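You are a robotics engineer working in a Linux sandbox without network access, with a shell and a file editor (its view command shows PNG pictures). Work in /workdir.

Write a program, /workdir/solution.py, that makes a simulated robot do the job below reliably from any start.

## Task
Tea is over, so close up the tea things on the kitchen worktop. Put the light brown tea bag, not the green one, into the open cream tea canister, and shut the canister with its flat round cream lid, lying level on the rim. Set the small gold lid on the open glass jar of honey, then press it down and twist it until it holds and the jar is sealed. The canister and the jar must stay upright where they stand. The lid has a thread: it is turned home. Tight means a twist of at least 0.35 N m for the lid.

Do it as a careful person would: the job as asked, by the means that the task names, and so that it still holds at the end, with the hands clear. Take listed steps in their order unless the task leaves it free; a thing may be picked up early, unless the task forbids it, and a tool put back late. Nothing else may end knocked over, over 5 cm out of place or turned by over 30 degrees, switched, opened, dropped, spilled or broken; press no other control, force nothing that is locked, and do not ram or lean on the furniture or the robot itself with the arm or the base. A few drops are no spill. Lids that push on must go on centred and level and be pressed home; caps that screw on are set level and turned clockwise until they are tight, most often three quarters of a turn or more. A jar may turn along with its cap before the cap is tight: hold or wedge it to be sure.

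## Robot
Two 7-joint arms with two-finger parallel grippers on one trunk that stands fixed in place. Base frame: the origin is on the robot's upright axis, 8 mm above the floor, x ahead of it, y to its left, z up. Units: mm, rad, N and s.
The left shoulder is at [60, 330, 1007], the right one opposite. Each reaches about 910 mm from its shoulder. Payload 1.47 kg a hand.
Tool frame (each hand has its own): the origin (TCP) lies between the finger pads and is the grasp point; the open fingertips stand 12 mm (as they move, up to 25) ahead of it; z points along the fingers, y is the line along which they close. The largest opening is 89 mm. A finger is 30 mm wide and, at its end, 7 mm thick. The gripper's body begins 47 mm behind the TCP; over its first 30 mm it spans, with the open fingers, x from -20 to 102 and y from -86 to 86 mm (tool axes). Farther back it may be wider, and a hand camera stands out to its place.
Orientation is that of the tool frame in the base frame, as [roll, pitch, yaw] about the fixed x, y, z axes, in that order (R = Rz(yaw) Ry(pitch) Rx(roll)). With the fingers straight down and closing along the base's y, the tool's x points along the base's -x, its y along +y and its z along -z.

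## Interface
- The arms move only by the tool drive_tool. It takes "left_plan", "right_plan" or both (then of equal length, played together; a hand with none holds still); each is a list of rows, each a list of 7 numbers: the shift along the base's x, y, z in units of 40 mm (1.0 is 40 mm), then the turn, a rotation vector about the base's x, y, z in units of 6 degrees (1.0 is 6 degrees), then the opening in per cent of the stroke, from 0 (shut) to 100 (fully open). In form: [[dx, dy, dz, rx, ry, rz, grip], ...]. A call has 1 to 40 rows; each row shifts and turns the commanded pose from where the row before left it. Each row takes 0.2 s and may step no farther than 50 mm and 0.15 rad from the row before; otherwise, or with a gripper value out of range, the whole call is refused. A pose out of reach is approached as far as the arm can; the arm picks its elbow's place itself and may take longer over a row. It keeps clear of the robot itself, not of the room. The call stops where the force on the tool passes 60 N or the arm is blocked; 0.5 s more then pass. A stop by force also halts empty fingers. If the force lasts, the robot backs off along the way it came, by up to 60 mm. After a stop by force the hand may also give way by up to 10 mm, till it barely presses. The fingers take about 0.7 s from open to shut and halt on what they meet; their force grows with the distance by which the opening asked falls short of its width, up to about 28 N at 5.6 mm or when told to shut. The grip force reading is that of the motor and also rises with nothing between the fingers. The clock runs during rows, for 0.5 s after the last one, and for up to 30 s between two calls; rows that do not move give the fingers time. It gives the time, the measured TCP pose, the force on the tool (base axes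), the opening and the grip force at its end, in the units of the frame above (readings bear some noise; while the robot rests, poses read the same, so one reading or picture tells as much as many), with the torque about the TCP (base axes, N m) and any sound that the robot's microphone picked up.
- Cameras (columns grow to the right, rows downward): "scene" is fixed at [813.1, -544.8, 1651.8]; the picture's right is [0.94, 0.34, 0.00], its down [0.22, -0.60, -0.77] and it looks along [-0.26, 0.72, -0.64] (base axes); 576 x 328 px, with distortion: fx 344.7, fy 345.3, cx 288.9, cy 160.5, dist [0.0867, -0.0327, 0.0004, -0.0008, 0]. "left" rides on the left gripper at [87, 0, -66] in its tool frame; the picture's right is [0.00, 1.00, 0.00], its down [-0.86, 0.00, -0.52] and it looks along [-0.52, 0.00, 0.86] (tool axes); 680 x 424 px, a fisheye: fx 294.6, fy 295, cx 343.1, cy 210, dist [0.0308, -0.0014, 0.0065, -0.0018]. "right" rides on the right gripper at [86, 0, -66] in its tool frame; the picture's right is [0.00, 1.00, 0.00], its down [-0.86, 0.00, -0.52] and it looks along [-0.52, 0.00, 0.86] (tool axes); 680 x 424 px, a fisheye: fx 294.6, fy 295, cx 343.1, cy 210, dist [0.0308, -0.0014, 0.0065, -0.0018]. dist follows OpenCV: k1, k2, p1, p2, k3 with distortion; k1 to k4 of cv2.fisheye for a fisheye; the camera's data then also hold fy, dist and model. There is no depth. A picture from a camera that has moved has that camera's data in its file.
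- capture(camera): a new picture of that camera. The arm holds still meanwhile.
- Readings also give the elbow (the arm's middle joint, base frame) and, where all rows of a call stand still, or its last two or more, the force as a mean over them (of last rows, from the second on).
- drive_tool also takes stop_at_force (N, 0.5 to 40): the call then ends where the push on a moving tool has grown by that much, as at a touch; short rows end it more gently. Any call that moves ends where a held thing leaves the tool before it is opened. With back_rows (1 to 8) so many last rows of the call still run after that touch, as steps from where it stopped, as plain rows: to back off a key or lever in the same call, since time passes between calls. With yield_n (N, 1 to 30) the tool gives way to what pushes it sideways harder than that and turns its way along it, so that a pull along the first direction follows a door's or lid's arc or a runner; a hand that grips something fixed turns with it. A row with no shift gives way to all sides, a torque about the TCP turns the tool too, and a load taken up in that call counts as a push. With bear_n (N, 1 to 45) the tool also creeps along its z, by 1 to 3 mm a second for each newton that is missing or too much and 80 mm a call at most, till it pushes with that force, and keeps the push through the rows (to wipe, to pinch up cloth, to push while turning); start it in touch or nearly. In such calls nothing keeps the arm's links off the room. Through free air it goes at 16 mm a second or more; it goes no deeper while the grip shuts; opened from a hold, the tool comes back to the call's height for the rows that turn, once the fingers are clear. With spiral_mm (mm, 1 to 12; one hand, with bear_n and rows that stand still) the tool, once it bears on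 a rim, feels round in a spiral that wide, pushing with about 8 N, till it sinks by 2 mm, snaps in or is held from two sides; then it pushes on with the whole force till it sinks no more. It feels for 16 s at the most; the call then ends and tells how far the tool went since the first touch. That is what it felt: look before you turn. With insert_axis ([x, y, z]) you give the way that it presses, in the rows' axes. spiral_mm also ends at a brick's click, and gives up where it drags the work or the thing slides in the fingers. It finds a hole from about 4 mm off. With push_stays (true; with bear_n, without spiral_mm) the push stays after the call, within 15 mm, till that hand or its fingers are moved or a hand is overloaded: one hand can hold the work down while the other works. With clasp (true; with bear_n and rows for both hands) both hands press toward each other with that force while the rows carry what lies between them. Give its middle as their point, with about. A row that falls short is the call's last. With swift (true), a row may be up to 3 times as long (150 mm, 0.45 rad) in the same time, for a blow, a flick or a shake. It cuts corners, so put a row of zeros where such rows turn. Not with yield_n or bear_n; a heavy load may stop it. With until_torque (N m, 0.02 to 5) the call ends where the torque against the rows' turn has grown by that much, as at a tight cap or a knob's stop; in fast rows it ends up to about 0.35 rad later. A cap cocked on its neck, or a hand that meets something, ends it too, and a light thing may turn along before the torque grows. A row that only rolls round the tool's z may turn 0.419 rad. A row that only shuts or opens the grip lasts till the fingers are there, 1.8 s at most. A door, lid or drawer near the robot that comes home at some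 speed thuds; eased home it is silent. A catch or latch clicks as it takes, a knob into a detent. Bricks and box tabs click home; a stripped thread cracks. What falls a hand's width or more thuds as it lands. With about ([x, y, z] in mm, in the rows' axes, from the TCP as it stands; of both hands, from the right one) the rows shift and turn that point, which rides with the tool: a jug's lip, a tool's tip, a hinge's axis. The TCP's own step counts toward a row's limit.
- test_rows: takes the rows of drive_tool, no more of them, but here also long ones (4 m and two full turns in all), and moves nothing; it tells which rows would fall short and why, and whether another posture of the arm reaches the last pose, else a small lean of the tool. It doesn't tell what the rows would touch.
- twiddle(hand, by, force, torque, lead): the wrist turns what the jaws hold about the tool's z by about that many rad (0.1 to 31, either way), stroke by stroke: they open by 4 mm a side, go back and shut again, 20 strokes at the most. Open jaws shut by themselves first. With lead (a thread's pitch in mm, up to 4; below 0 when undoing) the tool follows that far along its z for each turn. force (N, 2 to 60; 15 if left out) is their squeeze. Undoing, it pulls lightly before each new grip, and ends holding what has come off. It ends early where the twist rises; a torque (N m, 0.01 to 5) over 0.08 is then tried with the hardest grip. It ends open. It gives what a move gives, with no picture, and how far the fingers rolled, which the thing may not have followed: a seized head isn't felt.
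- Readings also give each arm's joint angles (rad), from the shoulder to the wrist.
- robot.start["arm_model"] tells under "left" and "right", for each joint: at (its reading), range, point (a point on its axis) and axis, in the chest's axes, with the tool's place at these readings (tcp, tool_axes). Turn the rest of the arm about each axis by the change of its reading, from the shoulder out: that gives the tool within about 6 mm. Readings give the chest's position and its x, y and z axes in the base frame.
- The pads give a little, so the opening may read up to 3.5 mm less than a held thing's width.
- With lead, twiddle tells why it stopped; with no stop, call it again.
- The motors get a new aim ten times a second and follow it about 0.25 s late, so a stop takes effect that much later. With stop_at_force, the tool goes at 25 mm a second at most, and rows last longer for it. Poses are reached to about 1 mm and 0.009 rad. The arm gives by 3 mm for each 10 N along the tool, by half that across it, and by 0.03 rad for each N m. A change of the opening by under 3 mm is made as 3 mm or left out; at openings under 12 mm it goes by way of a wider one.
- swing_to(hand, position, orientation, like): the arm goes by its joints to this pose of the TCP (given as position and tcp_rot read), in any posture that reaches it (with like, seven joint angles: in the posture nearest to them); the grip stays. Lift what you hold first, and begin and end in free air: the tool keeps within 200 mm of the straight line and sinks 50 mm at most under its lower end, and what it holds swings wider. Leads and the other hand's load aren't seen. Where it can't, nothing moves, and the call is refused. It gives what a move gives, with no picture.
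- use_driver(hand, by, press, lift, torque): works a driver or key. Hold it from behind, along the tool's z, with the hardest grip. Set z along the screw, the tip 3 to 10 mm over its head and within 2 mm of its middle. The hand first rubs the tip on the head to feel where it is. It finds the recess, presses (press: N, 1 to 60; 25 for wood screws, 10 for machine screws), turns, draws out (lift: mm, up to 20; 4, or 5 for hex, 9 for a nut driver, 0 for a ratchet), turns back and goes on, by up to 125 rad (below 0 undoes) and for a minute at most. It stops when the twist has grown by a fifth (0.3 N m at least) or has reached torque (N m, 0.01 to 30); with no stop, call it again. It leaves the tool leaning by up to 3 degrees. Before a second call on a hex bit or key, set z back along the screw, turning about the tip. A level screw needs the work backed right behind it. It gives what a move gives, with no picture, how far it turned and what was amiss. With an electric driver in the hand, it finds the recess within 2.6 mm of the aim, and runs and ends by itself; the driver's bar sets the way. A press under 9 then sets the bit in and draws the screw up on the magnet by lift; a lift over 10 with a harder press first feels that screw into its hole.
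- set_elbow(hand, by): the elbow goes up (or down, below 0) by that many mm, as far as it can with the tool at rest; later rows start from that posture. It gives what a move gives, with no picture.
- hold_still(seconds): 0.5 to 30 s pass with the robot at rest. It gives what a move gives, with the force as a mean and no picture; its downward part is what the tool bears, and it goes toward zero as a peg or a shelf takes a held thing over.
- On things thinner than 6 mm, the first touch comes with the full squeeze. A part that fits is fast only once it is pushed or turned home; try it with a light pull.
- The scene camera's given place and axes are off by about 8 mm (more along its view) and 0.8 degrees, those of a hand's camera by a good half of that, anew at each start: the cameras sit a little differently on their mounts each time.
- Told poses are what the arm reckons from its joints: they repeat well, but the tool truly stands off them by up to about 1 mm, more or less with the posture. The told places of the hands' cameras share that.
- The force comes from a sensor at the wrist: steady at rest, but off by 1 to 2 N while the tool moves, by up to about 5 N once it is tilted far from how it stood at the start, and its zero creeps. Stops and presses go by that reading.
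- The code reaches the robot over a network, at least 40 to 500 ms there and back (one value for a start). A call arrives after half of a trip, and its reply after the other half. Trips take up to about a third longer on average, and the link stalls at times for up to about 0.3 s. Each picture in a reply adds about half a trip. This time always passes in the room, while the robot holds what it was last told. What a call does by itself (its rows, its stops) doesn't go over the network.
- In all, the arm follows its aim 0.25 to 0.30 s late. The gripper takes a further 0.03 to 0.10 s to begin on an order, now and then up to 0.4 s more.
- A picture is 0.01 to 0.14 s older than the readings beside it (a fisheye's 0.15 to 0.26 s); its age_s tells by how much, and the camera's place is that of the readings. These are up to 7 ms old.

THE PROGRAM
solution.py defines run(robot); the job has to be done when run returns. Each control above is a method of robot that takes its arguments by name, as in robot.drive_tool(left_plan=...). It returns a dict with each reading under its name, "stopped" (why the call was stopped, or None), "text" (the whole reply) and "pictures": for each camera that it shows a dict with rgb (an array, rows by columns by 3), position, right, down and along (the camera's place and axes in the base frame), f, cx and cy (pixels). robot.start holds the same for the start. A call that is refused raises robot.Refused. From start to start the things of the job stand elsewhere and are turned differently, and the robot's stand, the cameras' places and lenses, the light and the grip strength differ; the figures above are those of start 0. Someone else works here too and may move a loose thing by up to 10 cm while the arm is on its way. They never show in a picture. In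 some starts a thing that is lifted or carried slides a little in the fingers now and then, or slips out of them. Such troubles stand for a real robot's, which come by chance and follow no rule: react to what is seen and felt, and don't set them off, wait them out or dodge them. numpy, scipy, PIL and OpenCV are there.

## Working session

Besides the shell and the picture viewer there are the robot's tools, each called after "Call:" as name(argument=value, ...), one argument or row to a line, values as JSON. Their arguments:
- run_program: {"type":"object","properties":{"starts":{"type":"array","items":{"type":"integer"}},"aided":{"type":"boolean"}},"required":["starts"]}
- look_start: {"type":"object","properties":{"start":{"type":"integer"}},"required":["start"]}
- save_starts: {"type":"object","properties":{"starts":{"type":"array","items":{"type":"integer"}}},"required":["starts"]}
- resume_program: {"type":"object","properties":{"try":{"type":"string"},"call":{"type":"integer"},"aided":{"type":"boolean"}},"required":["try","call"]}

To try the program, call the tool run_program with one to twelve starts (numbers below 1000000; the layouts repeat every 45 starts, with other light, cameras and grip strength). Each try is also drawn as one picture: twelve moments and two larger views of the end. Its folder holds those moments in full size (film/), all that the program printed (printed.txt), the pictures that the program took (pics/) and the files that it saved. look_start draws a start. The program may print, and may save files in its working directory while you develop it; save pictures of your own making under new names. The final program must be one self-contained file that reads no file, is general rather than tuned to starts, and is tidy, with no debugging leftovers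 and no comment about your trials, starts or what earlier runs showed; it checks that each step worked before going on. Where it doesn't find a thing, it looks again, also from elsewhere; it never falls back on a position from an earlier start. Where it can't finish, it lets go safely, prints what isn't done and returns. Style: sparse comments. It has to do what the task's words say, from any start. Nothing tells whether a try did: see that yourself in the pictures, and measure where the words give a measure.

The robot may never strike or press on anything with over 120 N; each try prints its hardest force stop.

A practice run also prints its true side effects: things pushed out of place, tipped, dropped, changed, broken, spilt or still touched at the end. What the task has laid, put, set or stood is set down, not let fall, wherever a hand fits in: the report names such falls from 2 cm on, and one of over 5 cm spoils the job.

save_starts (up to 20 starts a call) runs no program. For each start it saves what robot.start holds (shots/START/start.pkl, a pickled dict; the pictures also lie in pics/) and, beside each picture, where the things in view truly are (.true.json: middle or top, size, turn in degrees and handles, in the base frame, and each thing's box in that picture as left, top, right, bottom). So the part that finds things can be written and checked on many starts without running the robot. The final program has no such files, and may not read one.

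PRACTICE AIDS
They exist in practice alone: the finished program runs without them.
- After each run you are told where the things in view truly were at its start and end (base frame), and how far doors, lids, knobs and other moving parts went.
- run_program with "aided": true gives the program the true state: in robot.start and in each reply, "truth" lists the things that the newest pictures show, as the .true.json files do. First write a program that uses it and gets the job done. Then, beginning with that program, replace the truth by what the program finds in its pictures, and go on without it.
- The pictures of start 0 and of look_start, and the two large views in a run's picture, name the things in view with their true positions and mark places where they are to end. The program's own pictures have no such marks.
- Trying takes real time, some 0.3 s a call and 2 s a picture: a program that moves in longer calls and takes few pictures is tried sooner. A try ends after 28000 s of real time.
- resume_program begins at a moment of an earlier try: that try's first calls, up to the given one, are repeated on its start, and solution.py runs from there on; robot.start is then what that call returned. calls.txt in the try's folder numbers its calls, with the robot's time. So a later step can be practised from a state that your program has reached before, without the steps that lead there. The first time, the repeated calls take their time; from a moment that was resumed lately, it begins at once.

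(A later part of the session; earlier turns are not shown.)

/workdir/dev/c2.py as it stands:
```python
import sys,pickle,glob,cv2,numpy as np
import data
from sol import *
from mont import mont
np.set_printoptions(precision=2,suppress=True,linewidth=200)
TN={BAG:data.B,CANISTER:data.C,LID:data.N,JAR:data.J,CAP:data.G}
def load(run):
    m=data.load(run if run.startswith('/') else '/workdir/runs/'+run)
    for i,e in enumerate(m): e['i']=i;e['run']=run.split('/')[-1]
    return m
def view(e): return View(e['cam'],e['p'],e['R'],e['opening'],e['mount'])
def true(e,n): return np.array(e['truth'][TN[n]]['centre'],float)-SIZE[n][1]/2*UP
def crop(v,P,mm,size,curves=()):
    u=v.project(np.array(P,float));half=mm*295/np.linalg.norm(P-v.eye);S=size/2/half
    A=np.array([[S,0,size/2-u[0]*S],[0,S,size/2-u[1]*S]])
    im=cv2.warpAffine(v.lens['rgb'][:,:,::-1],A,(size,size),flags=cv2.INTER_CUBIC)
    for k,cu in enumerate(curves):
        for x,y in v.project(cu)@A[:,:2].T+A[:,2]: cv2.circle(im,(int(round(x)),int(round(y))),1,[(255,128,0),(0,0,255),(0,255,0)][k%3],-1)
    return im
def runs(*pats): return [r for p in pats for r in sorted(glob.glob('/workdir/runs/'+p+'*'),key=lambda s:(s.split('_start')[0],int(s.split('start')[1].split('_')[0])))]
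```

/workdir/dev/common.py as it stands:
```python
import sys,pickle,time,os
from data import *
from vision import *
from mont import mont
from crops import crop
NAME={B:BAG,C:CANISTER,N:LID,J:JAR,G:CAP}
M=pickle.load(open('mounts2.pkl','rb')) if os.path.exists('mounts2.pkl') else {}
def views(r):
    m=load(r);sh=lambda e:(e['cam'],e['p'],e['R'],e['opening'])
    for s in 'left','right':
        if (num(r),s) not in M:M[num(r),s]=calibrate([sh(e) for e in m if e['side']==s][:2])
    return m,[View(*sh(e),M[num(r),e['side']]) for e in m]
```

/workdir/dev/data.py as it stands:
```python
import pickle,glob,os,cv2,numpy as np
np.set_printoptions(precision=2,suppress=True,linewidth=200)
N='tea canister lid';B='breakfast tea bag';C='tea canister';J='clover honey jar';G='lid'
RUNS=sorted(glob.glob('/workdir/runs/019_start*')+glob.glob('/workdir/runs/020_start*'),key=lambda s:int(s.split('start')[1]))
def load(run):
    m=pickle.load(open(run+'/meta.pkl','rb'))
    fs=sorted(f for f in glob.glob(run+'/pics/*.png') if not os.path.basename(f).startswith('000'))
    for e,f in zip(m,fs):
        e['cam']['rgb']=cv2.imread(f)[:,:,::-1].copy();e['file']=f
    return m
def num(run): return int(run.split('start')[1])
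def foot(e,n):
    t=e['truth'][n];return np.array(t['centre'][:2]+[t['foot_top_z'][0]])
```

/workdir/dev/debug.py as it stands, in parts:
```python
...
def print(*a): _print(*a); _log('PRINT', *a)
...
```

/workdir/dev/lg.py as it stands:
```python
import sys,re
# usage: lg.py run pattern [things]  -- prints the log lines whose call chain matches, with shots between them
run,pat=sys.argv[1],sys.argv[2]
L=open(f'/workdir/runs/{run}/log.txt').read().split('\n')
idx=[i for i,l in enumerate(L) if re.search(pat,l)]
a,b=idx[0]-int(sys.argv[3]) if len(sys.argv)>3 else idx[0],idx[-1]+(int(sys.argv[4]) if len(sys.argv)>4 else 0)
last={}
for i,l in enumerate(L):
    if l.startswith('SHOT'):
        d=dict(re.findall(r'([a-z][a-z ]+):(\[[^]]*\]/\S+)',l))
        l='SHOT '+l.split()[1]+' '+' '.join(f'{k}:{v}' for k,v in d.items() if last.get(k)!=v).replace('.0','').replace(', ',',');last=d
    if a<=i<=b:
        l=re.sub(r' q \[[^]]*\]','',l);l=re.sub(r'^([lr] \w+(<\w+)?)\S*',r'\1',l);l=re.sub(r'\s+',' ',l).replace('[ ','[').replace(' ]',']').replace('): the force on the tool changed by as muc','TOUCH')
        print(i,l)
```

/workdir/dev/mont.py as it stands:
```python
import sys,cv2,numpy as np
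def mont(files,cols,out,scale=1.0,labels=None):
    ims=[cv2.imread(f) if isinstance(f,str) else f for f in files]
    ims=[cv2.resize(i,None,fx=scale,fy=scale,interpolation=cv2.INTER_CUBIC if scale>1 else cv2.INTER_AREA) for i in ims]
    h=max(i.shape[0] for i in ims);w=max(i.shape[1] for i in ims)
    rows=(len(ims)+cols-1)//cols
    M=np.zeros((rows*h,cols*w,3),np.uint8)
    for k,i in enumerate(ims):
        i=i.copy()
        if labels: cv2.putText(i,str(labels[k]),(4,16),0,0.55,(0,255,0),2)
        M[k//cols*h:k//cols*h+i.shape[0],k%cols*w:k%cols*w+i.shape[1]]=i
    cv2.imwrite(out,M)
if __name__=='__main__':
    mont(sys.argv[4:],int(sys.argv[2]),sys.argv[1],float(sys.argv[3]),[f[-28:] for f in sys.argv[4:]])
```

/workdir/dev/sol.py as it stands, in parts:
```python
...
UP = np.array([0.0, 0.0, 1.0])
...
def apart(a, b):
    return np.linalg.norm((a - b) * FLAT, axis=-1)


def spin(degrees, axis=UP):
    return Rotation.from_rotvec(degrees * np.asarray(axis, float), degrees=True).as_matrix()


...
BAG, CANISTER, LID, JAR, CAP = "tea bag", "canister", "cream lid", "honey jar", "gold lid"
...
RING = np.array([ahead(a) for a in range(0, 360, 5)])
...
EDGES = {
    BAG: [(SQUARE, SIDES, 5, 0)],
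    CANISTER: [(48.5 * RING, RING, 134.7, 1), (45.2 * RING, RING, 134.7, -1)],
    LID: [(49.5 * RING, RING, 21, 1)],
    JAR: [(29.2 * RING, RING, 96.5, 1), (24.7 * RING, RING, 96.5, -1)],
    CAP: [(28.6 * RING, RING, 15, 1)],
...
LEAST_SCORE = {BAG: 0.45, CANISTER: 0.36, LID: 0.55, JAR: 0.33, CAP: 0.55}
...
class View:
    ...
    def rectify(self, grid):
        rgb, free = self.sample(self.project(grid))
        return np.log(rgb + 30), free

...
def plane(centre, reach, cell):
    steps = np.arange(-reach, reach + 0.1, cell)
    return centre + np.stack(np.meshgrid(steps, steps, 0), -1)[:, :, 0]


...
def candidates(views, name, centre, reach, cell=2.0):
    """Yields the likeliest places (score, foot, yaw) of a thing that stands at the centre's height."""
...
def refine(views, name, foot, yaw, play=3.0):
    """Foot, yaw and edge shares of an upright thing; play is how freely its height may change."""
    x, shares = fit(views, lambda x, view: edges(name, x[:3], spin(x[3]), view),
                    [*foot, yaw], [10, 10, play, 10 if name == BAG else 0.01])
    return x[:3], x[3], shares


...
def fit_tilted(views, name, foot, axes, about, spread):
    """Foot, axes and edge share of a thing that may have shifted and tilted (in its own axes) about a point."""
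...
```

View /workdir/pics/a3.png

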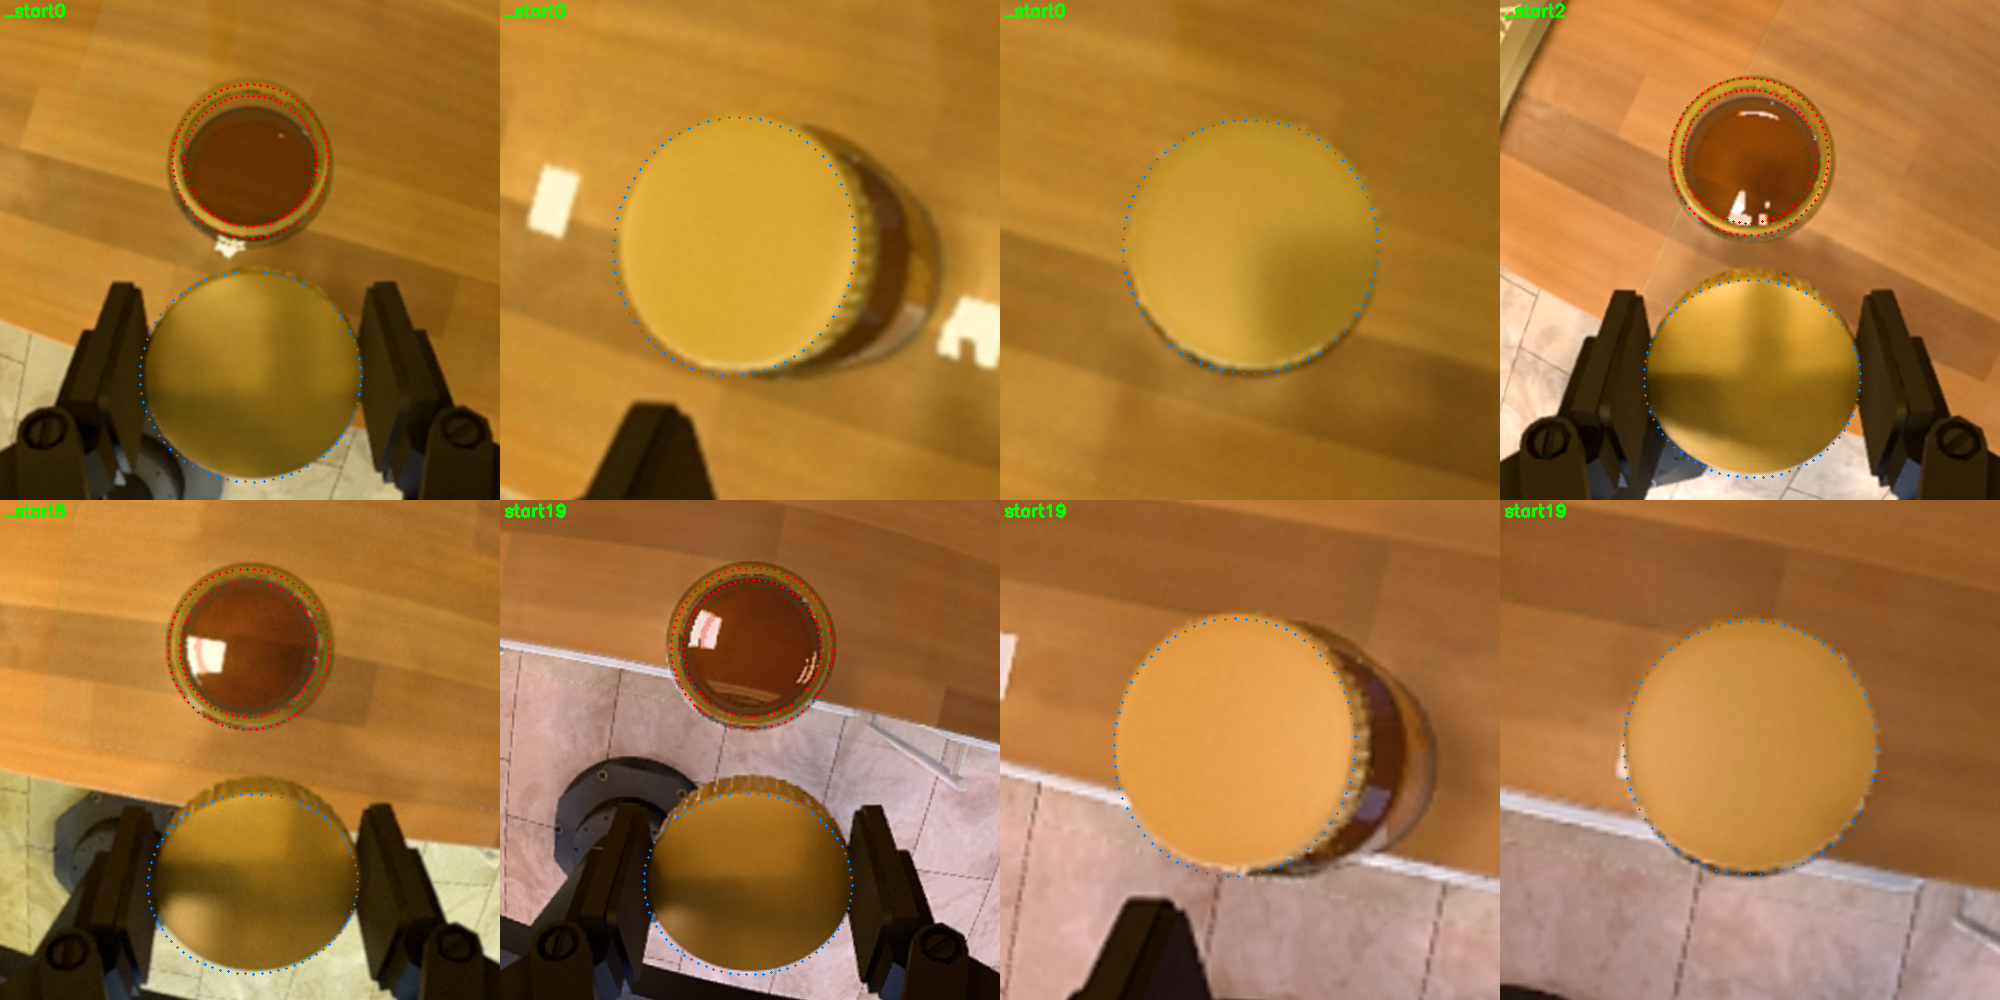

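```bash
cd /workdir; sed -n 75,92p dev/exp_jar2.py | cut -c1-220; for r in 017_start0 018_start0 018_start4 018_start7; do echo == $r; grep -v swing runs/$r/printed.txt | head -9 | cut -c1-200; done
```

```text
    print('lean',lean)
    for k in range(3):
        cap=foot(G);h=R.heading(cap)
        def gap(h):
            v=rot(UP,h).T@(foot(J)-cap);return np.hypot(max(0,abs(v[1])-80),max(0,abs(v[0]+20)-50))-34
        h=max(h+np.arange(-40,61,10),key=lambda x:min(gap(x),10)-abs(x-h)*.01+min(0,R.slack(*gp(cap+UP*130,x))))
        R.move(*gp(cap+UP*130,h),68)
        R.move(*gp(cap+UP*25,h),step=15)
        see()
        if np.linalg.norm(foot(G)-cap)<2:break
    R.move(*gp(cap+UP*4,h),step=5)
    R.move(mm=0,wait=3)
    R.move(R.cp+UP*130,step=20)
    for k in range(3):
        jar=foot(J)+UP*113;h=R.heading(jar)
        R.move(*gp(jar+UP*14,h+35),step=20)
        see()
        if np.linalg.norm(foot(J)+UP*113-jar)<2:break
== 017_start0
[0.2 0.  0.4] [-0.6 -0.1  0. ] None None
[0.6 0.1 0.5] [-0.6 -0.4  0.4] None None
[0.5 0.3 0.1] [-0.6 -0.4  0.4] None None
[-0.1 -0.1 -0.3] [-0.6 -0.4  0.4] None None
every row is in reach
dict_keys(['at', 'range', 'point', 'axis', 'slides', 'tcp', 'tool_axes'])
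== 018_start0
lean 25
hold [-0.46  0.14  0.6 ] 67.2 [ 0.34 -0.06 -0.03] [ 0.69  0.8  -0.27  1.75 -0.08 -0.71  0.26] None
held cap [  0.   2. 122.] 0 40.0 jar [733. -46.] -124.0 0 err [-0.45  0.03  0.29] F [-0.9  0.3 -0.6] Tz -0.06 57.6 
touch cap [  1.   2. 112.] 0 40.0 jar [733. -46.] -124.0 0 err [-0.7  0.1  0. ] F [-1.4  0.8  0.3] Tz -0.1 57.6 d): the force on the tool change
spiral cap [  0.   0. 105.] 0 40.0 jar [732. -45.] -124.0 0 err [0. 0. 0.] F [-0.35  0.19  5.73] Tz -0.08 57.6 ): it sank and bears again, or i
 r t 40.9 [ 734.   -42.7 1040.3] err [0. 0. 0.] F [-0.35  0.19  5.73] T [-0.04 -0.15 -0.08] op 57.6 27.6 the right tool went since the first touch: [-1.7, -0.5, -8.4] | stopped in row 4 (right hand): 
still cap [  0.   0. 104.] 0 40.0 jar [733. -45.] -124.0 0 err [ 0.1 -0.2  0. ] F [-1.28 -0.24  0.38] Tz -0.08 57.6 
turn cap [  0.   0. 105.] 0 37.0 jar [733. -44.] -124.0 0 err [0. 0. 0.] F [-0.5 -0.2 -0.8] Tz -0.13 57.6 ): the torque grew by the amount
rest cap [  0.   0. 105.] 0 37.0 jar [733. -44.] -124.0 0 err [0.  0.4 0. ] F [-0.45 -0.21 -0.27] Tz -0.11 57.6 
== 018_start4
lean 13
hold [ 0.08 -0.26  0.3 ] 65.1 [0.89 1.34 0.14] [-2.31 -1.1   2.72  1.21 -0.28 -0.48  0.61] None
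held cap [  1.   1. 122.] 0 42.0 jar [ 735. -198.] -53.0 0 err [ 0.19 -0.72  0.63] F [ 0.1 -0.1  0.1] Tz 0.01 57.2 
touch cap [  1.   1. 113.] 0 42.0 jar [ 735. -198.] -53.0 0 err [-0.2 -0.7  0. ] F [ 0.1 -0.1  0.5] Tz 0.01 57.2 d): the force on the tool change
spiral cap [  0.   0. 104.] 0 42.0 jar [ 736. -197.] -53.0 0 err [0. 0. 0.] F [-0.31 -0.06  4.86] Tz 0.0 57.2 ): it sank and bears again, or i
 r t 45.7 [ 740.8 -193.  1038.6] err [0. 0. 0.] F [-0.31 -0.06  4.86] T [-0.05  0.03  0.  ] op 57.2 27.4 the right tool went since the first touch: [0.0, -0.1, -8.5] | stopped in row 4 (right hand): i
still cap [  0.   0. 104.] 0 42.0 jar [ 736. -197.] -53.0 0 err [0. 0. 0.] F [-0.01 -0.04  0.24] Tz -0.01 57.2 
turn cap [  0.   0. 104.] 0 -17.0 jar [ 736. -198.] -53.0 0 err [ 0.35  0.18 -0.4 ] F [-1.5  1.7 -1.6] Tz 0.01 57.2 
turn cap [  0.   0. 103.] 0 -77.0 jar [ 736. -197.] -53.0 0 err [-0.65  0.88  2.68] F [-0.6  0.5  4.7] Tz 0.01 57.5 
== 018_start7
lean 22
hold [-0.    0.54 -0.6 ] 67.2 [ 0.04 -0.05  0.08] [ 0.68  0.56 -0.32  2.17 -0.07 -0.87  0.2 ] None
held cap [ -1.   0. 124.] 0 55.0 jar [678.  48.] -58.0 0 err [ 0.13 -0.14  1.67] F [ 0.4  0.3 -0.7] Tz 0.0 57.7 
touch cap [  1.   2. 113.] 0 55.0 jar [678.  48.] -58.0 0 err [-0.5 -0.2  0. ] F [ 0.5 -0.1  0.8] Tz 0.02 57.7 d): the force on the tool change
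spiral cap [  0.   0. 105.] 0 55.0 jar [678.  48.] -58.0 0 err [0. 0. 0.] F [0.32 0.32 6.08] Tz -0.01 57.7 ): it sank and bears again, or i
 r t 41.9 [ 679.4   52.6 1054. ] err [0. 0. 0.] F [0.32 0.32 6.08] T [ 0.04 -0.01 -0.01] op 57.7 27.9 the right tool went since the first touch: [-0.8, -1.0, -8.9] | stopped in row 4 (right hand): it 
still cap [  0.   0. 105.] 0 55.0 jar [678.  48.] -58.0 0 err [0.1 0.1 0. ] F [ 0.55 -0.21 -0.2 ] Tz 0.0 57.7 
turn cap [  0.   0. 104.] 0 -4.0 jar [678.  49.] -58.0 0 err [ 0.72  0.35 -0.62] F [ 0.  -1.2 -2.6] Tz 0.03 57.7 
turn cap [ -6.   2. 103.] 7 -72.0 jar [668.  42.] -58.0 7 err [ 5.42 -2.15 11.51] F [12.3  1.4 10.9] Tz 0.01 42.7 
```

```bash
cd /workdir; for s in 19 0; do echo == $s; python3 dev/lg.py 021_start$s 'screw' 3 3 | grep -v 'travel\|withdraw\|move<screw' | tail -32; done; grep -h '"tilt"' -r shots/*/pics/*scene*.true.json | sort | uniq -c | head -3; ls shots/0/pics
```

```text
== 19
189 PRINT STROKE 0 0.01 70 126.64894841558225
190 r jaws<screw p [592.7 -183.3 1037.1] d [0. 0. 0.1] F [0.3 0.2 0.2] Tz 0.00 op 68.4 
193 r screw<tighten_gold_lid p [591.8 -184.6 1036.7] d [-0.7 -1.3 -0.6] F [0.5 0.1 0.6] Tz -0.02 op 68.4 
196 r jaws<screw p [593.5 -184.1 1037.3] d [0.6 -0.4 0.5] F [-0.1 -0.4 0.3] Tz 0.00 op 57.7 
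197 r press<screw p [593.4 -184.1 1037.3] d [-0.1 0. 0.] F [-1.4 -0.7 4.8] Tz -0.01 op 57.7 
198 r press<screw p [593.3 -184. 1037.2] d [-0.1 0.1 -0.1] F [-1.7 -0.9 6.5] Tz -0.04 op 57.7 
199 r screw<tighten_gold_lid p [592.6 -183.8 1036.3] d [-0.7 0.2 -0.9] F [-0.3 -0.1 5.5] Tz 0.01 op 58.0 
200 PRINT STROKE 0 0.01 70 125.94894841558221
201 r jaws<screw p [592.5 -183.8 1036.2] d [-0.1 0. -0.1] F [0. 0.3 0.1] Tz 0.00 op 68.1 
204 r screw<tighten_gold_lid p [591.7 -184.1 1037.1] d [-1.1 -0.9 0.1] F [1. 0.5 -0.3] Tz -0.04 op 68.1 
206 r jaws<screw p [592.9 -184. 1037.4] d [-0.1 -0.1 0.2] F [-0.2 0.2 0.4] Tz 0.00 op 57.2 
207 r press<screw p [592.9 -184. 1037.3] d [0. 0. -0.1] F [-1.7 -0.7 5.] Tz 0.00 op 57.2 
208 r press<screw p [592.9 -183.9 1037.3] d [0. 0.1 0.] F [-2.2 -0.9 6.6] Tz 0.01 op 57.2 
209 r screw<tighten_gold_lid p [593.2 -183.6 1036.6] d [0.3 0.3 -0.7] F [-1.3 -1. 4.8] Tz 0.02 op 57.2 
210 PRINT STROKE 0 0.01 70 126.24894841558216
211 r jaws<screw p [593.1 -183.6 1036.7] d [-0.1 0. 0.1] F [-0.1 -0.3 0.5] Tz 0.00 op 68.4 
214 r screw<tighten_gold_lid p [591.8 -183.5 1036.5] d [-1.4 -0.1 -0.2] F [0.4 0.1 -0.1] Tz -0.02 op 68.4 
217 r jaws<screw p [593.3 -183.8 1037.7] d [0.1 -0.3 0.1] F [0.1 0. 0.2] Tz 0.01 op 57.2 
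218 r press<screw p [593.4 -183.8 1037.7] d [0.1 0. 0.] F [-1.1 -0.3 4.8] Tz 0.01 op 57.2 
219 r press<screw p [593.6 -183.7 1037.7] d [0.2 0.1 0.] F [-1.5 -0.4 6.2] Tz 0.01 op 57.2 
220 r screw<tighten_gold_lid p [593.1 -184.8 1037.2] d [-0.5 -1.1 -0.5] F [-0.6 -0.3 0.7] Tz -0.08 op 57.2 ): the torque grew by the amount asked; th
221 r screw<tighten_gold_lid p [593.1 -184.7 1037.2] d [0. 0.1 0.] F [0. -0.6 0.2] Tz 0.23 op 57.2 
222 r screw<tighten_gold_lid p [593.2 -184.6 1037.2] d [0.1 0.1 0.] F [0.1 -0.4 0.2] Tz 0.25 op 57.2 
223 r screw<tighten_gold_lid p [593.3 -184.6 1037.1] d [0.1 0. -0.1] F [-0.2 -0.3 0.1] Tz 0.27 op 57.2 
224 r screw<tighten_gold_lid p [593.3 -184.6 1037.1] d [0. 0. 0.] F [-0.6 -0.3 0.2] Tz 0.27 op 57.2 
225 r screw<tighten_gold_lid p [593.4 -184.6 1037.1] d [0.1 0. 0.] F [-0.5 -0.7 -0.1] Tz 0.42 op 57.2 
226 r screw<tighten_gold_lid p [593. -184.1 1037.] d [-0.4 0.5 -0.1] F [-1.3 -1. 0.1] Tz 0.97 op 57.2 
227 PRINT STROKE 0.98 0.98 25 126.64894841558225
228 r jaws<screw p [593.2 -184.2 1037.1] d [0.2 -0.1 0.1] F [-0.2 -0.1 0.1] Tz 0.00 op 68.1 
230 r screw<tighten_gold_lid p [593.4 -183.8 1036.7] d [0.2 0.4 -0.4] F [-0.2 -0.2 -0.1] Tz 0.00 op 68.1 
234 l jaws<tighten_gold_lid p [585.3 -180.5 977.9] d [-0.3 -0.5 0.] F [0.3 -0.4 0.7] Tz 0.06 op 88.9 
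235 l move<tighten_gold_lid p [525.4 -153.8 975.9] d [-59.9 26.7 -2.] F [0.3 -0.5 0.3] Tz 0.06 op 88.9 
== 0
258 PRINT STROKE 0 0.13 50 124.55556448093785
259 r jaws<screw p [717.7 -62.2 1032.2] d [0. -0.2 0.1] F [-4.7 -0.1 -0.7] Tz -0.43 op 67.8 
264 r screw<tighten_gold_lid p [729.8 -66.9 1033.2] d [12. -5. 0.4] F [-3. 0.9 1.] Tz -0.47 op 67.8 
269 r jaws<screw p [730.3 -68. 1033.] d [-0.1 -0.1 0.1] F [-3.3 0.9 0.8] Tz -0.46 op 57.3 
270 r press<screw p [730.3 -67.9 1033.1] d [0. 0.1 0.1] F [-3.1 0.6 4.7] Tz -0.49 op 57.3 
271 r press<screw p [730.2 -67.9 1033.1] d [-0.1 0. 0.] F [-3.6 0.4 6.] Tz -0.49 op 57.3 
272 r press<screw p [730.1 -67.9 1033.1] d [-0.1 0. 0.] F [-3.6 0.2 7.2] Tz -0.51 op 57.3 
273 r screw<tighten_gold_lid p [716.8 -62.3 1032.7] d [-13.3 5.6 -0.4] F [-4.1 -0.5 4.2] Tz -0.43 op 57.6 
274 PRINT STROKE 0 0.07 50 125.15556448093798
275 r jaws<screw p [716.8 -62.6 1032.7] d [0. -0.3 0.] F [-4.5 0. -0.6] Tz -0.45 op 67.5 
278 r screw<tighten_gold_lid p [729.8 -67.9 1033.2] d [12.8 -5.8 0.2] F [-3.1 1.1 0.9] Tz -0.47 op 67.5 
280 r jaws<screw p [729.8 -67.9 1033.2] d [0.3 -0.2 0.1] F [-2.7 0.9 0.9] Tz -0.44 op 57.6 
281 r press<screw p [729.8 -67.8 1033.2] d [0. 0.1 0.] F [-3. 0.3 4.8] Tz -0.53 op 57.6 
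282 r press<screw p [729.6 -67.9 1033.3] d [-0.2 -0.1 0.1] F [-3.3 0.1 6.1] Tz -0.52 op 57.6 
283 r press<screw p [729.5 -68.3 1033.2] d [-0.1 -0.4 -0.1] F [-3.2 -0.1 7.4] Tz -0.51 op 57.6 
284 r screw<tighten_gold_lid p [716.7 -61.7 1033.1] d [-12.8 6.6 -0.1] F [-3.9 -1.1 4.5] Tz -0.25 op 57.6 
285 PRINT STROKE 0 0.26 50 125.55556448093785
286 r jaws<screw p [716.4 -61.6 1033.1] d [-0.3 0.1 0.] F [-4.2 -0.3 -0.3] Tz -0.42 op 67.5 
289 r screw<tighten_gold_lid p [730. -67.7 1033.6] d [13.3 -5.9 0.7] F [-2.5 1. 1.] Tz -0.39 op 67.5 
294 r jaws<screw p [729.9 -67.8 1032.7] d [0.1 -0.3 0.1] F [-3.2 0.9 0.6] Tz -0.53 op 57.6 
295 r press<screw p [730. -67.8 1032.6] d [0.1 0. -0.1] F [-3.2 0.6 3.2] Tz -0.48 op 57.6 
296 r press<screw p [730. -67.8 1032.6] d [0. 0. 0.] F [-3.6 0.3 5.7] Tz -0.41 op 57.6 
297 r press<screw p [729.9 -67.7 1032.6] d [-0.1 0.1 0.] F [-3.9 0.1 6.4] Tz -0.43 op 57.6 
298 r screw<tighten_gold_lid p [726.5 -67.9 1032.6] d [-3.4 -0.2 0.] F [-4.5 0.3 0.8] Tz -0.73 op 57.6 ): the torque grew by the amount asked; th
299 r screw<tighten_gold_lid p [725.8 -67.5 1032.7] d [-0.7 0.4 0.1] F [-4.5 0.2 0.] Tz -0.24 op 57.6 
300 r screw<tighten_gold_lid p [724.8 -67.3 1032.6] d [-1. 0.2 -0.1] F [-3.6 0.8 0.2] Tz -0.15 op 57.6 
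301 r screw<tighten_gold_lid p [723.8 -67. 1032.9] d [-1. 0.3 0.3] F [-3.7 0.8 0.1] Tz -0.10 op 57.6 
302 PRINT STROKE 0.47 0.47 30 125.35556448093803
303 r jaws<screw p [723.7 -66.8 1032.9] d [-0.1 0.2 0.] F [-3.6 0.7 0.3] Tz -0.52 op 67.5 
305 r screw<tighten_gold_lid p [729.7 -67.8 1033.2] d [6. -1. 0.4] F [-2.7 1. 0.6] Tz -0.42 op 67.5 
309 l jaws<tighten_gold_lid p [726.5 -41. 973.8] d [-0.6 0.4 0.] F [-0.1 -0.3 -0.3] Tz 0.03 op 89.0 
310 l move<tighten_gold_lid p [704.9 21. 973.3] d [-21.6 62. -0.5] F [0.2 -0.2 -0.4] Tz 0.00 op 89.0 
      1 {"time_s": 0.0, "things": [{"name": "breakfast tea bag", "centre": [568.0, 139.0, 924.0], "size": [45.0, 45.0, 7.0], "yaw": -122.0, "tilt": 0, "foot_top_z": [920.0, 927.0], "box": [232, 178, 247, 191]}, {"name": "tea canister", "centre": [743.0, 89.0, 988.0], "size": [96.0, 96.0, 135.0], "yaw": -6.0, "tilt": 0, "foot_top_z": [920.0, 1055.0], "box": [276, 129, 307, 180]}, {"name": "tea canister lid", "centre": [658.0, 229.0, 933.0], "size": [100.0, 100.0, 26.0], "yaw": -6.0, "tilt": 0, "foot_top_z": [920.0, 946.0], "box": [231, 144, 261, 167]}, {"name": "clover honey jar", "centre": [557.0, -242.0, 977.0], "size": [68.0, 68.0, 113.0], "yaw": -43.0, "tilt": 0, "foot_top_z": [920.0, 1033.0], "box": [305, 239, 335, 284]}]}
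      1 {"time_s": 0.0, "things": [{"name": "breakfast tea bag", "centre": [569.0, 130.0, 922.0], "size": [45.0, 45.0, 7.0], "yaw": 124.0, "tilt": 0, "foot_top_z": [919.0, 926.0], "box": [331, 197, 352, 216]}, {"name": "tea canister", "centre": [741.0, 160.0, 986.0], "size": [96.0, 96.0, 135.0], "yaw": 6.0, "tilt": 0, "foot_top_z": [919.0, 1054.0], "box": [343, 226, 393, 286]}, {"name": "tea canister lid", "centre": [627.0, 278.0, 932.0], "size": [100.0, 100.0, 26.0], "yaw": 6.0, "tilt": 0, "foot_top_z": [919.0, 945.0], "box": [380, 205, 419, 240]}, {"name": "clover honey jar", "centre": [795.0, -92.0, 975.0], "size": [68.0, 68.0, 113.0], "yaw": -79.0, "tilt": 0, "foot_top_z": [919.0, 1032.0], "box": [245, 263, 277, 305]}]}
      1 {"time_s": 0.0, "things": [{"name": "breakfast tea bag", "centre": [578.0, -369.0, 919.0], "size": [45.0, 45.0, 7.0], "yaw": -47.0, "tilt": 0, "foot_top_z": [915.0, 922.0], "box": [252, 213, 269, 229]}, {"name": "tea canister", "centre": [681.0, -450.0, 983.0], "size": [96.0, 96.0, 135.0], "yaw": -47.0, "tilt": 0, "foot_top_z": [915.0, 1050.0], "box": [192, 197, 235, 252]}, {"name": "tea canister lid", "centre": [708.0, -288.0, 928.0], "size": [100.0, 100.0, 26.0], "yaw": -47.0, "tilt": 0, "foot_top_z": [915.0, 941.0], "box": [242, 249, 279, 286]}, {"name": "clover honey jar", "centre": [496.0, -667.0, 972.0], "size": [68.0, 68.0, 113.0], "yaw": -79.0, "tilt": 0, "foot_top_z": [915.0, 1028.0], "box": [180, 136, 205, 172]}]}
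000_left.json
000_left.png
000_left.true.json
000_right.json
000_right.png
000_right.true.json
000_scene.json
000_scene.png
000_scene.true.json
```

```bash
cd /workdir/dev; cat > t.py <<'EOF'
from c2 import *
import json,collections
print(collections.Counter((t['name'],t['tilt']) for f in glob.glob('/workdir/shots/*/pics/*.true.json') for t in json.load(open(f))['things']))
import common
ims=[];lab=[]
def show(v,f,l):
    g=plane(f+6*UP,44,1);im,_=v.rectify(g);ok=apart(g,f)<39
    c=cv2.GaussianBlur(im@np.float32([1,-2,1]),(0,0),2.5);c2=cv2.GaussianBlur(im@np.float32([1,-1,0]),(0,0),2.5)
    cand=list(candidates([v],BAG,f+4*UP,16))
    print(l,'%.3f %.3f'%(np.ptp(np.percentile(c[ok],(25,85))),np.ptp(np.percentile(c2[ok],(25,85)))),round(cand[0][0],2) if cand else None,refine([v],BAG,*cand[0][1:],0.3)[2] if cand else '')
    a=np.uint8(((np.exp(im)-30)*2).clip(0,255))[:,:,::-1];b=np.uint8((128+(c-np.median(c[ok]))*800*ok).clip(0,255))
    ims.append(np.vstack([a,np.dstack([b]*3)]));lab.append(l)
LEAST_SCORE[BAG]=0
for r,i in (('021_start0',19),('021_start6',15),('021_start19',15)):
    m=load(r)
    for k in 7,i: show(view(m[k]),true(m[k],CANISTER),r[9:])
for r in data.RUNS:
    m,vs=common.views(r)
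    for e,v in zip(m,vs):
        if e['tag']==data.C: last=(v,data.foot(e,data.C),data.num(r))
    show(*last)
mont(ims,15,'/workdir/pics/a4.png',1.4,lab)
EOF
python3 t.py
```

```text
Counter({('breakfast tea bag', 0): 180, ('tea canister', 0): 180, ('tea canister lid', 0): 180, ('clover honey jar', 0): 180, ('lid', 0): 3, ('large glass board', 0): 3})
0 0.105 0.010 0.55 [0.43]
0 0.171 0.075 0.68 [0.93]
6 0.093 0.011 0.51 [0.61]
6 0.044 0.078 0.8 [0.98]
19 0.114 0.015 0.52 [0.41]
19 0.092 0.048 0.69 [0.98]
0 0.119 0.012 0.48 [0.38]
1 0.112 0.013 0.59 [0.56]
2 0.080 0.017 0.5 [0.56]
3 0.123 0.015 0.54 [0.44]
4 0.077 0.019 0.48 [0.35]
5 0.101 0.010 0.5 [0.45]
6 0.094 0.010 0.47 [0.49]
7 0.127 0.006 0.52 [0.49]
8 0.054 0.009 0.46 [0.46]
12 0.071 0.021 0.49 [0.42]
16 0.071 0.013 0.5 [0.46]
17 0.080 0.017 0.49 [0.39]
19 0.122 0.015 0.49 [0.42]
21 0.096 0.015 0.51 [0.35]
23 0.094 0.018 0.51 [0.38]
26 0.118 0.010 0.54 [0.44]
27 0.106 0.012 0.5 [0.42]
28 0.097 0.020 0.5 [0.42]
31 0.117 0.018 0.49 [0.5]
33 0.062 0.013 0.48 [0.42]
34 0.067 0.030 0.5 [0.49]
37 0.104 0.020 0.55 [0.59]
40 0.085 0.020 0.53 [0.43]
44 0.135 0.010 0.54 [0.39]
```

View /workdir/pics/a4.png

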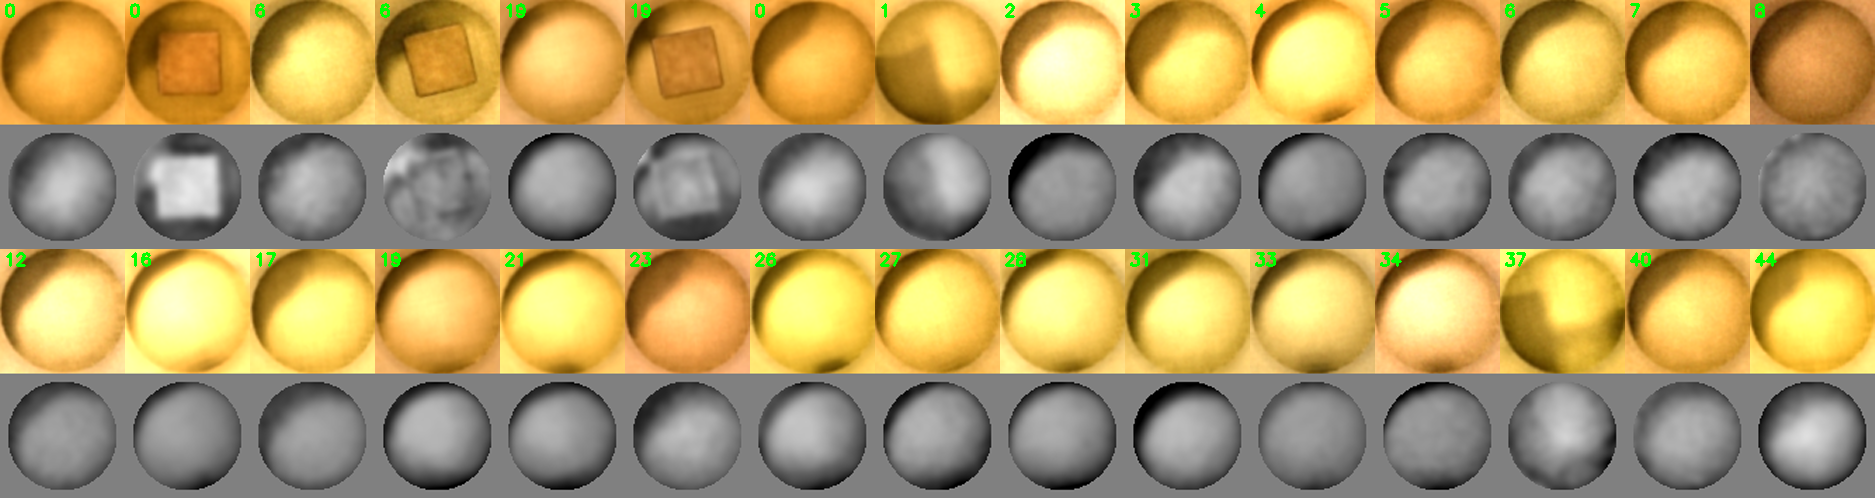

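```bash
cd /workdir/dev; cat > t.py <<'EOF'
from c2 import *
import sol
held=[];side=[]
for r in runs('021'):
    m=load(r)
    for e in m:
        if e['tag'].startswith('look<lay_lid') or e['tag'].startswith('look<pinch_lid') or 'find<lay_lid' in e['tag']:
            v=view(e);f=true(e,LID);z=e['R'][:,2];h=np.degrees(np.arctan2(z[1],z[0]))
            v.ax=spin(h)@spin(e['truth'][data.N]['tilt'],(0,1,0));v.f=f+13*(UP-v.ax[:,2]);held.append(v);v.c=true(e,CANISTER);v.tag=e['tag'][5:12]
            if 'pinch' not in e['tag']: side.append(v)
for rings in ([(48.5,134.7,1),(45.2,134.7,-1)],[(45.2,134.7,-1)],[(45.6,135,-1)],[(48.2,135,1),(45.6,135,-1)],[(48.2,135.5,1),(45.2,135.5,-1)]):
    EDGES[CANISTER]=[(r*RING,RING,h,s) for r,h,s in rings]
    E=np.array([[*(x[0]-v.c),x[2][0]] for v in side for x in [refine([v],CANISTER,v.c+[1,-1,0],0,0.01)]])
    print(rings,E.mean(0),E.std(0),E[:,3].min())
def make(prof,crease):
    def lid_edges(foot, axes, eye):
        local = (eye - foot) @ axes
        el=np.degrees(np.arctan2(RING @ local - 50, local[2] - 17))
        corner = np.digitize(el, (-45, 0))
        radius, height = np.array(prof)[corner].T
        return foot + (radius[:, None] * RING + height[:, None] * UP) @ axes.T, np.cross(UP, RING) @ axes.T
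    return lid_edges
for prof in ([(45.7, 26), (49.5, 22), (49.5, 12)],[(46, 26), (50, 22), (50, 12)],[(46, 26), (50, 22), (50, 11)],[(46, 26), (50.3, 22), (50.3, 11.5)]):
  for sign in (1,0):
    sol.lid_edges=make(prof,0)
    sol.edges=lambda name,foot,axes,view:(*sol.lid_edges(foot,axes,view.eye),np.full(72,sign))
    E=[]
    for v in held:
        f,ax,s=fit_tilted([v],LID,v.f+v.ax[:,1],v.ax,v.f+v.ax@(-44,0,8),[2,3,1,.5,3])
        E.append([*((f-v.f)@v.ax),np.degrees(ax[2,0]-v.ax[2,0]),s])
    E=np.array(E);print(prof,sign,E.mean(0),E.std(0))
EOF
python3 t.py
```

```text
[(48.5, 134.7, 1), (45.2, 134.7, -1)] [0.51 0.74 0.   0.51] [0.43 1.65 0.   0.15] 0.3049600231754887
[(45.2, 134.7, -1)] [0.48 0.8  0.   0.71] [0.42 1.64 0.   0.16] 0.45231850363991477
[(45.6, 135, -1)] [ 0.52  0.68 -0.    0.74] [0.41 1.75 0.   0.17] 0.4180917219682173
[(48.2, 135, 1), (45.6, 135, -1)] [ 0.59  0.66 -0.    0.62] [0.41 1.71 0.   0.19] 0.3008631285246428
[(48.2, 135.5, 1), (45.2, 135.5, -1)] [-0.09  1.2  -0.    0.55] [0.5  1.71 0.   0.14] 0.32166299386457964
[(45.7, 26), (49.5, 22), (49.5, 12)] 1 [-0.29  1.56 -0.12 -0.07  0.87] [0.68 0.66 0.29 0.29 0.07]
[(45.7, 26), (49.5, 22), (49.5, 12)] 0 [-0.29  1.57 -0.12 -0.09  0.94] [0.65 0.63 0.28 0.3  0.06]
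[(46, 26), (50, 22), (50, 12)] 1 [ 0.31  0.97 -0.27 -0.07  0.88] [1.23 0.74 0.27 0.3  0.06]
[(46, 26), (50, 22), (50, 12)] 0 [ 0.24  1.01 -0.32  0.    0.92] [1.16 0.71 0.3  0.36 0.06]
[(46, 26), (50, 22), (50, 11)] 1 [ 0.64  0.64 -0.15 -0.31  0.86] [0.88 0.7  0.32 0.51 0.07]
[(46, 26), (50, 22), (50, 11)] 0 [ 0.61  0.63 -0.15 -0.32  0.91] [0.93 0.64 0.33 0.52 0.06]
[(46, 26), (50.3, 22), (50.3, 11.5)] 1 [ 0.7   0.58 -0.33 -0.05  0.85] [1.26 0.77 0.33 0.48 0.07]
[(46, 26), (50.3, 22), (50.3, 11.5)] 0 [ 0.67  0.53 -0.35 -0.04  0.91] [1.3  0.69 0.37 0.52 0.06]
```

```bash
cd /workdir; grep HEIGHTS runs/021*/printed.txt; python3 dev/lg.py 021_start6 'press_lid' 0 8 | grep -v 'travel\|withdraw\|move<press' | cut -c1-90 | sed -n '4,12p;24,36p;50,70p'; cat dev/t_plan.py
```

```text
runs/021_start0/printed.txt:HEIGHTS [-0.4 -0.1 -0.2 -0.4]
runs/021_start19/printed.txt:HEIGHTS [1.9 1.  1.  0.3]
runs/021_start2/printed.txt:HEIGHTS [5.2 1.8 6.7 8.2]
runs/021_start2/printed.txt:HEIGHTS [5.5 2.  7.  8.3]
runs/021_start6/printed.txt:HEIGHTS [3.2 5.8 1.5 2.6]
runs/021_start6/printed.txt:HEIGHTS [-1.  -0.6 -0.6 -0.6]
124 l jaws<press_lid p [729.1 171.5 1135.] d [0. -0.2 0.1] F [0.5 -0.9 0.9] Tz 0.06 op 0.0
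126 l touch<press_lid p [771.5 159.3 1111.3] d [-0.6 -0.2 -10.6] F [0.1 -0.7 1.8] Tz 0.05 
127 l press<press_lid p [771.5 159.1 1111.2] d [0. -0.2 -0.1] F [0.2 -0.7 5.6] Tz 0.06 op 
128 l press<press_lid p [771.4 159.1 1111.1] d [-0.1 0. -0.1] F [0.4 -0.6 9.3] Tz 0.05 op 
129 l press<press_lid p [772. 159.6 1110.1] d [0.6 0.5 -1.] F [1. -0.6 10.9] Tz 0.08 op 0.
130 l press<press_lid p [772.3 159.7 1109.6] d [0.3 0.1 -0.5] F [0.8 -0.5 12.4] Tz 0.09 op
131 l press<press_lid p [772. 159.7 1109.6] d [-0.3 0. 0.] F [2. -0.9 13.5] Tz 0.05 op 0.0
135 l touch<press_lid p [744.3 165.6 1112.4] d [-0.1 0.1 -10.8] F [0.2 -0.6 1.8] Tz 0.05 o
136 l press<press_lid p [744.3 165.5 1112.3] d [0. -0.1 -0.1] F [0.2 -0.6 5.5] Tz 0.07 op 
154 l press<press_lid p [779.3 132.5 1109.1] d [-0.1 0. 0.] F [0.6 -0.7 7.8] Tz 0.05 op 0.
155 l press<press_lid p [779.3 132.5 1109.] d [0. 0. -0.1] F [0.5 -0.6 9.6] Tz 0.08 op 0.0
158 PRINT HEIGHTS [3.2 5.8 1.5 2.6]
160 l touch<press_lid p [771.7 159.7 1109.9] d [0.5 0.5 -12.8] F [0.1 -0.5 1.5] Tz 0.04 op
161 l press<press_lid p [771.6 159.6 1109.8] d [-0.1 -0.1 -0.1] F [0.8 -0.5 6.3] Tz 0.05 o
162 l press<press_lid p [771.5 159.6 1109.7] d [-0.1 0. -0.1] F [0.1 -0.2 10.5] Tz 0.04 op
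163 l press<press_lid p [771.3 159.6 1109.7] d [-0.2 0. 0.] F [-0.1 -0. 14.6] Tz 0.04 op 0
164 l press<press_lid p [771.4 159.6 1109.5] d [0.1 0. -0.2] F [-0.4 0.3 18.9] Tz 0.05 op 
165 l press<press_lid p [770.7 159.1 1105.5] d [-0.7 -0.5 -4.] F [-1.5 0.3 20.9] Tz 0.04 o
166 l press<press_lid p [770.5 159.1 1105.4] d [-0.2 0. -0.1] F [-1.3 -0.1 24.6] Tz 0.06 o
171 l touch<press_lid p [743.6 165.6 1106.] d [-0.2 -0.5 -16.6] F [-0.2 -0.7 1.5] Tz 0.07 
172 l press<press_lid p [743.5 165.5 1105.9] d [-0.1 -0.1 -0.1] F [-0.1 -0.3 5.1] Tz 0.06 
173 l press<press_lid p [743.5 165.5 1105.9] d [0. 0. 0.] F [-0.3 -0.2 7.] Tz 0.05 op 0.0 
197 SHOT 33 tea bag:[767,160,932]/-15/0 canister:[767,161,992]/4/0 cream lid:[767,161,1064
199 SHOT 34 
200 NOTE honey jar True [661.4 -177.5 925.6] err [1.4 -0.5 1.1]
from sol import *
import pickle,json,glob,time
np.set_printoptions(precision=0,suppress=True)
class R:pass
for k in range(45):
    T={}
    for f in glob.glob(f'../shots/{k}/pics/*.true.json'):
        d=json.load(open(f));d=d if isinstance(d,list) else d.get('things',d)
        for t in d:T[t['name']]=t
    R.start=pickle.load(open(f'../shots/{k}/start.pkl','rb'));j=Job(R)
    for n,m in (JAR,'clover honey jar'),(CANISTER,'tea canister'):j.foot[n]=np.array(T[m]['centre'][:2]+T[m]['foot_top_z'][:1])
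    j.foot[LID]=j.foot[CANISTER]+127*UP;j.level=j.foot[JAR][2];a=j.nearest_arm(JAR);o=j.arms[a is j.arms[0]];t=time.time();p=j.plan_hold(a,o);J=j.foot[JAR]
    print(k,a.side[0],'%.0f %.0f'%(apart(J,a.shoulder),apart(J,o.shoulder)),p and (round(p[0][2]-J[2]),round(np.degrees(np.arctan2(p[1][1,2],p[1][0,2]))-o.heading(J)),np.array(p[2])-[0,a.heading(J),a.heading(J)]),'%.0fs'%(time.time()-t),end=' | ')
```

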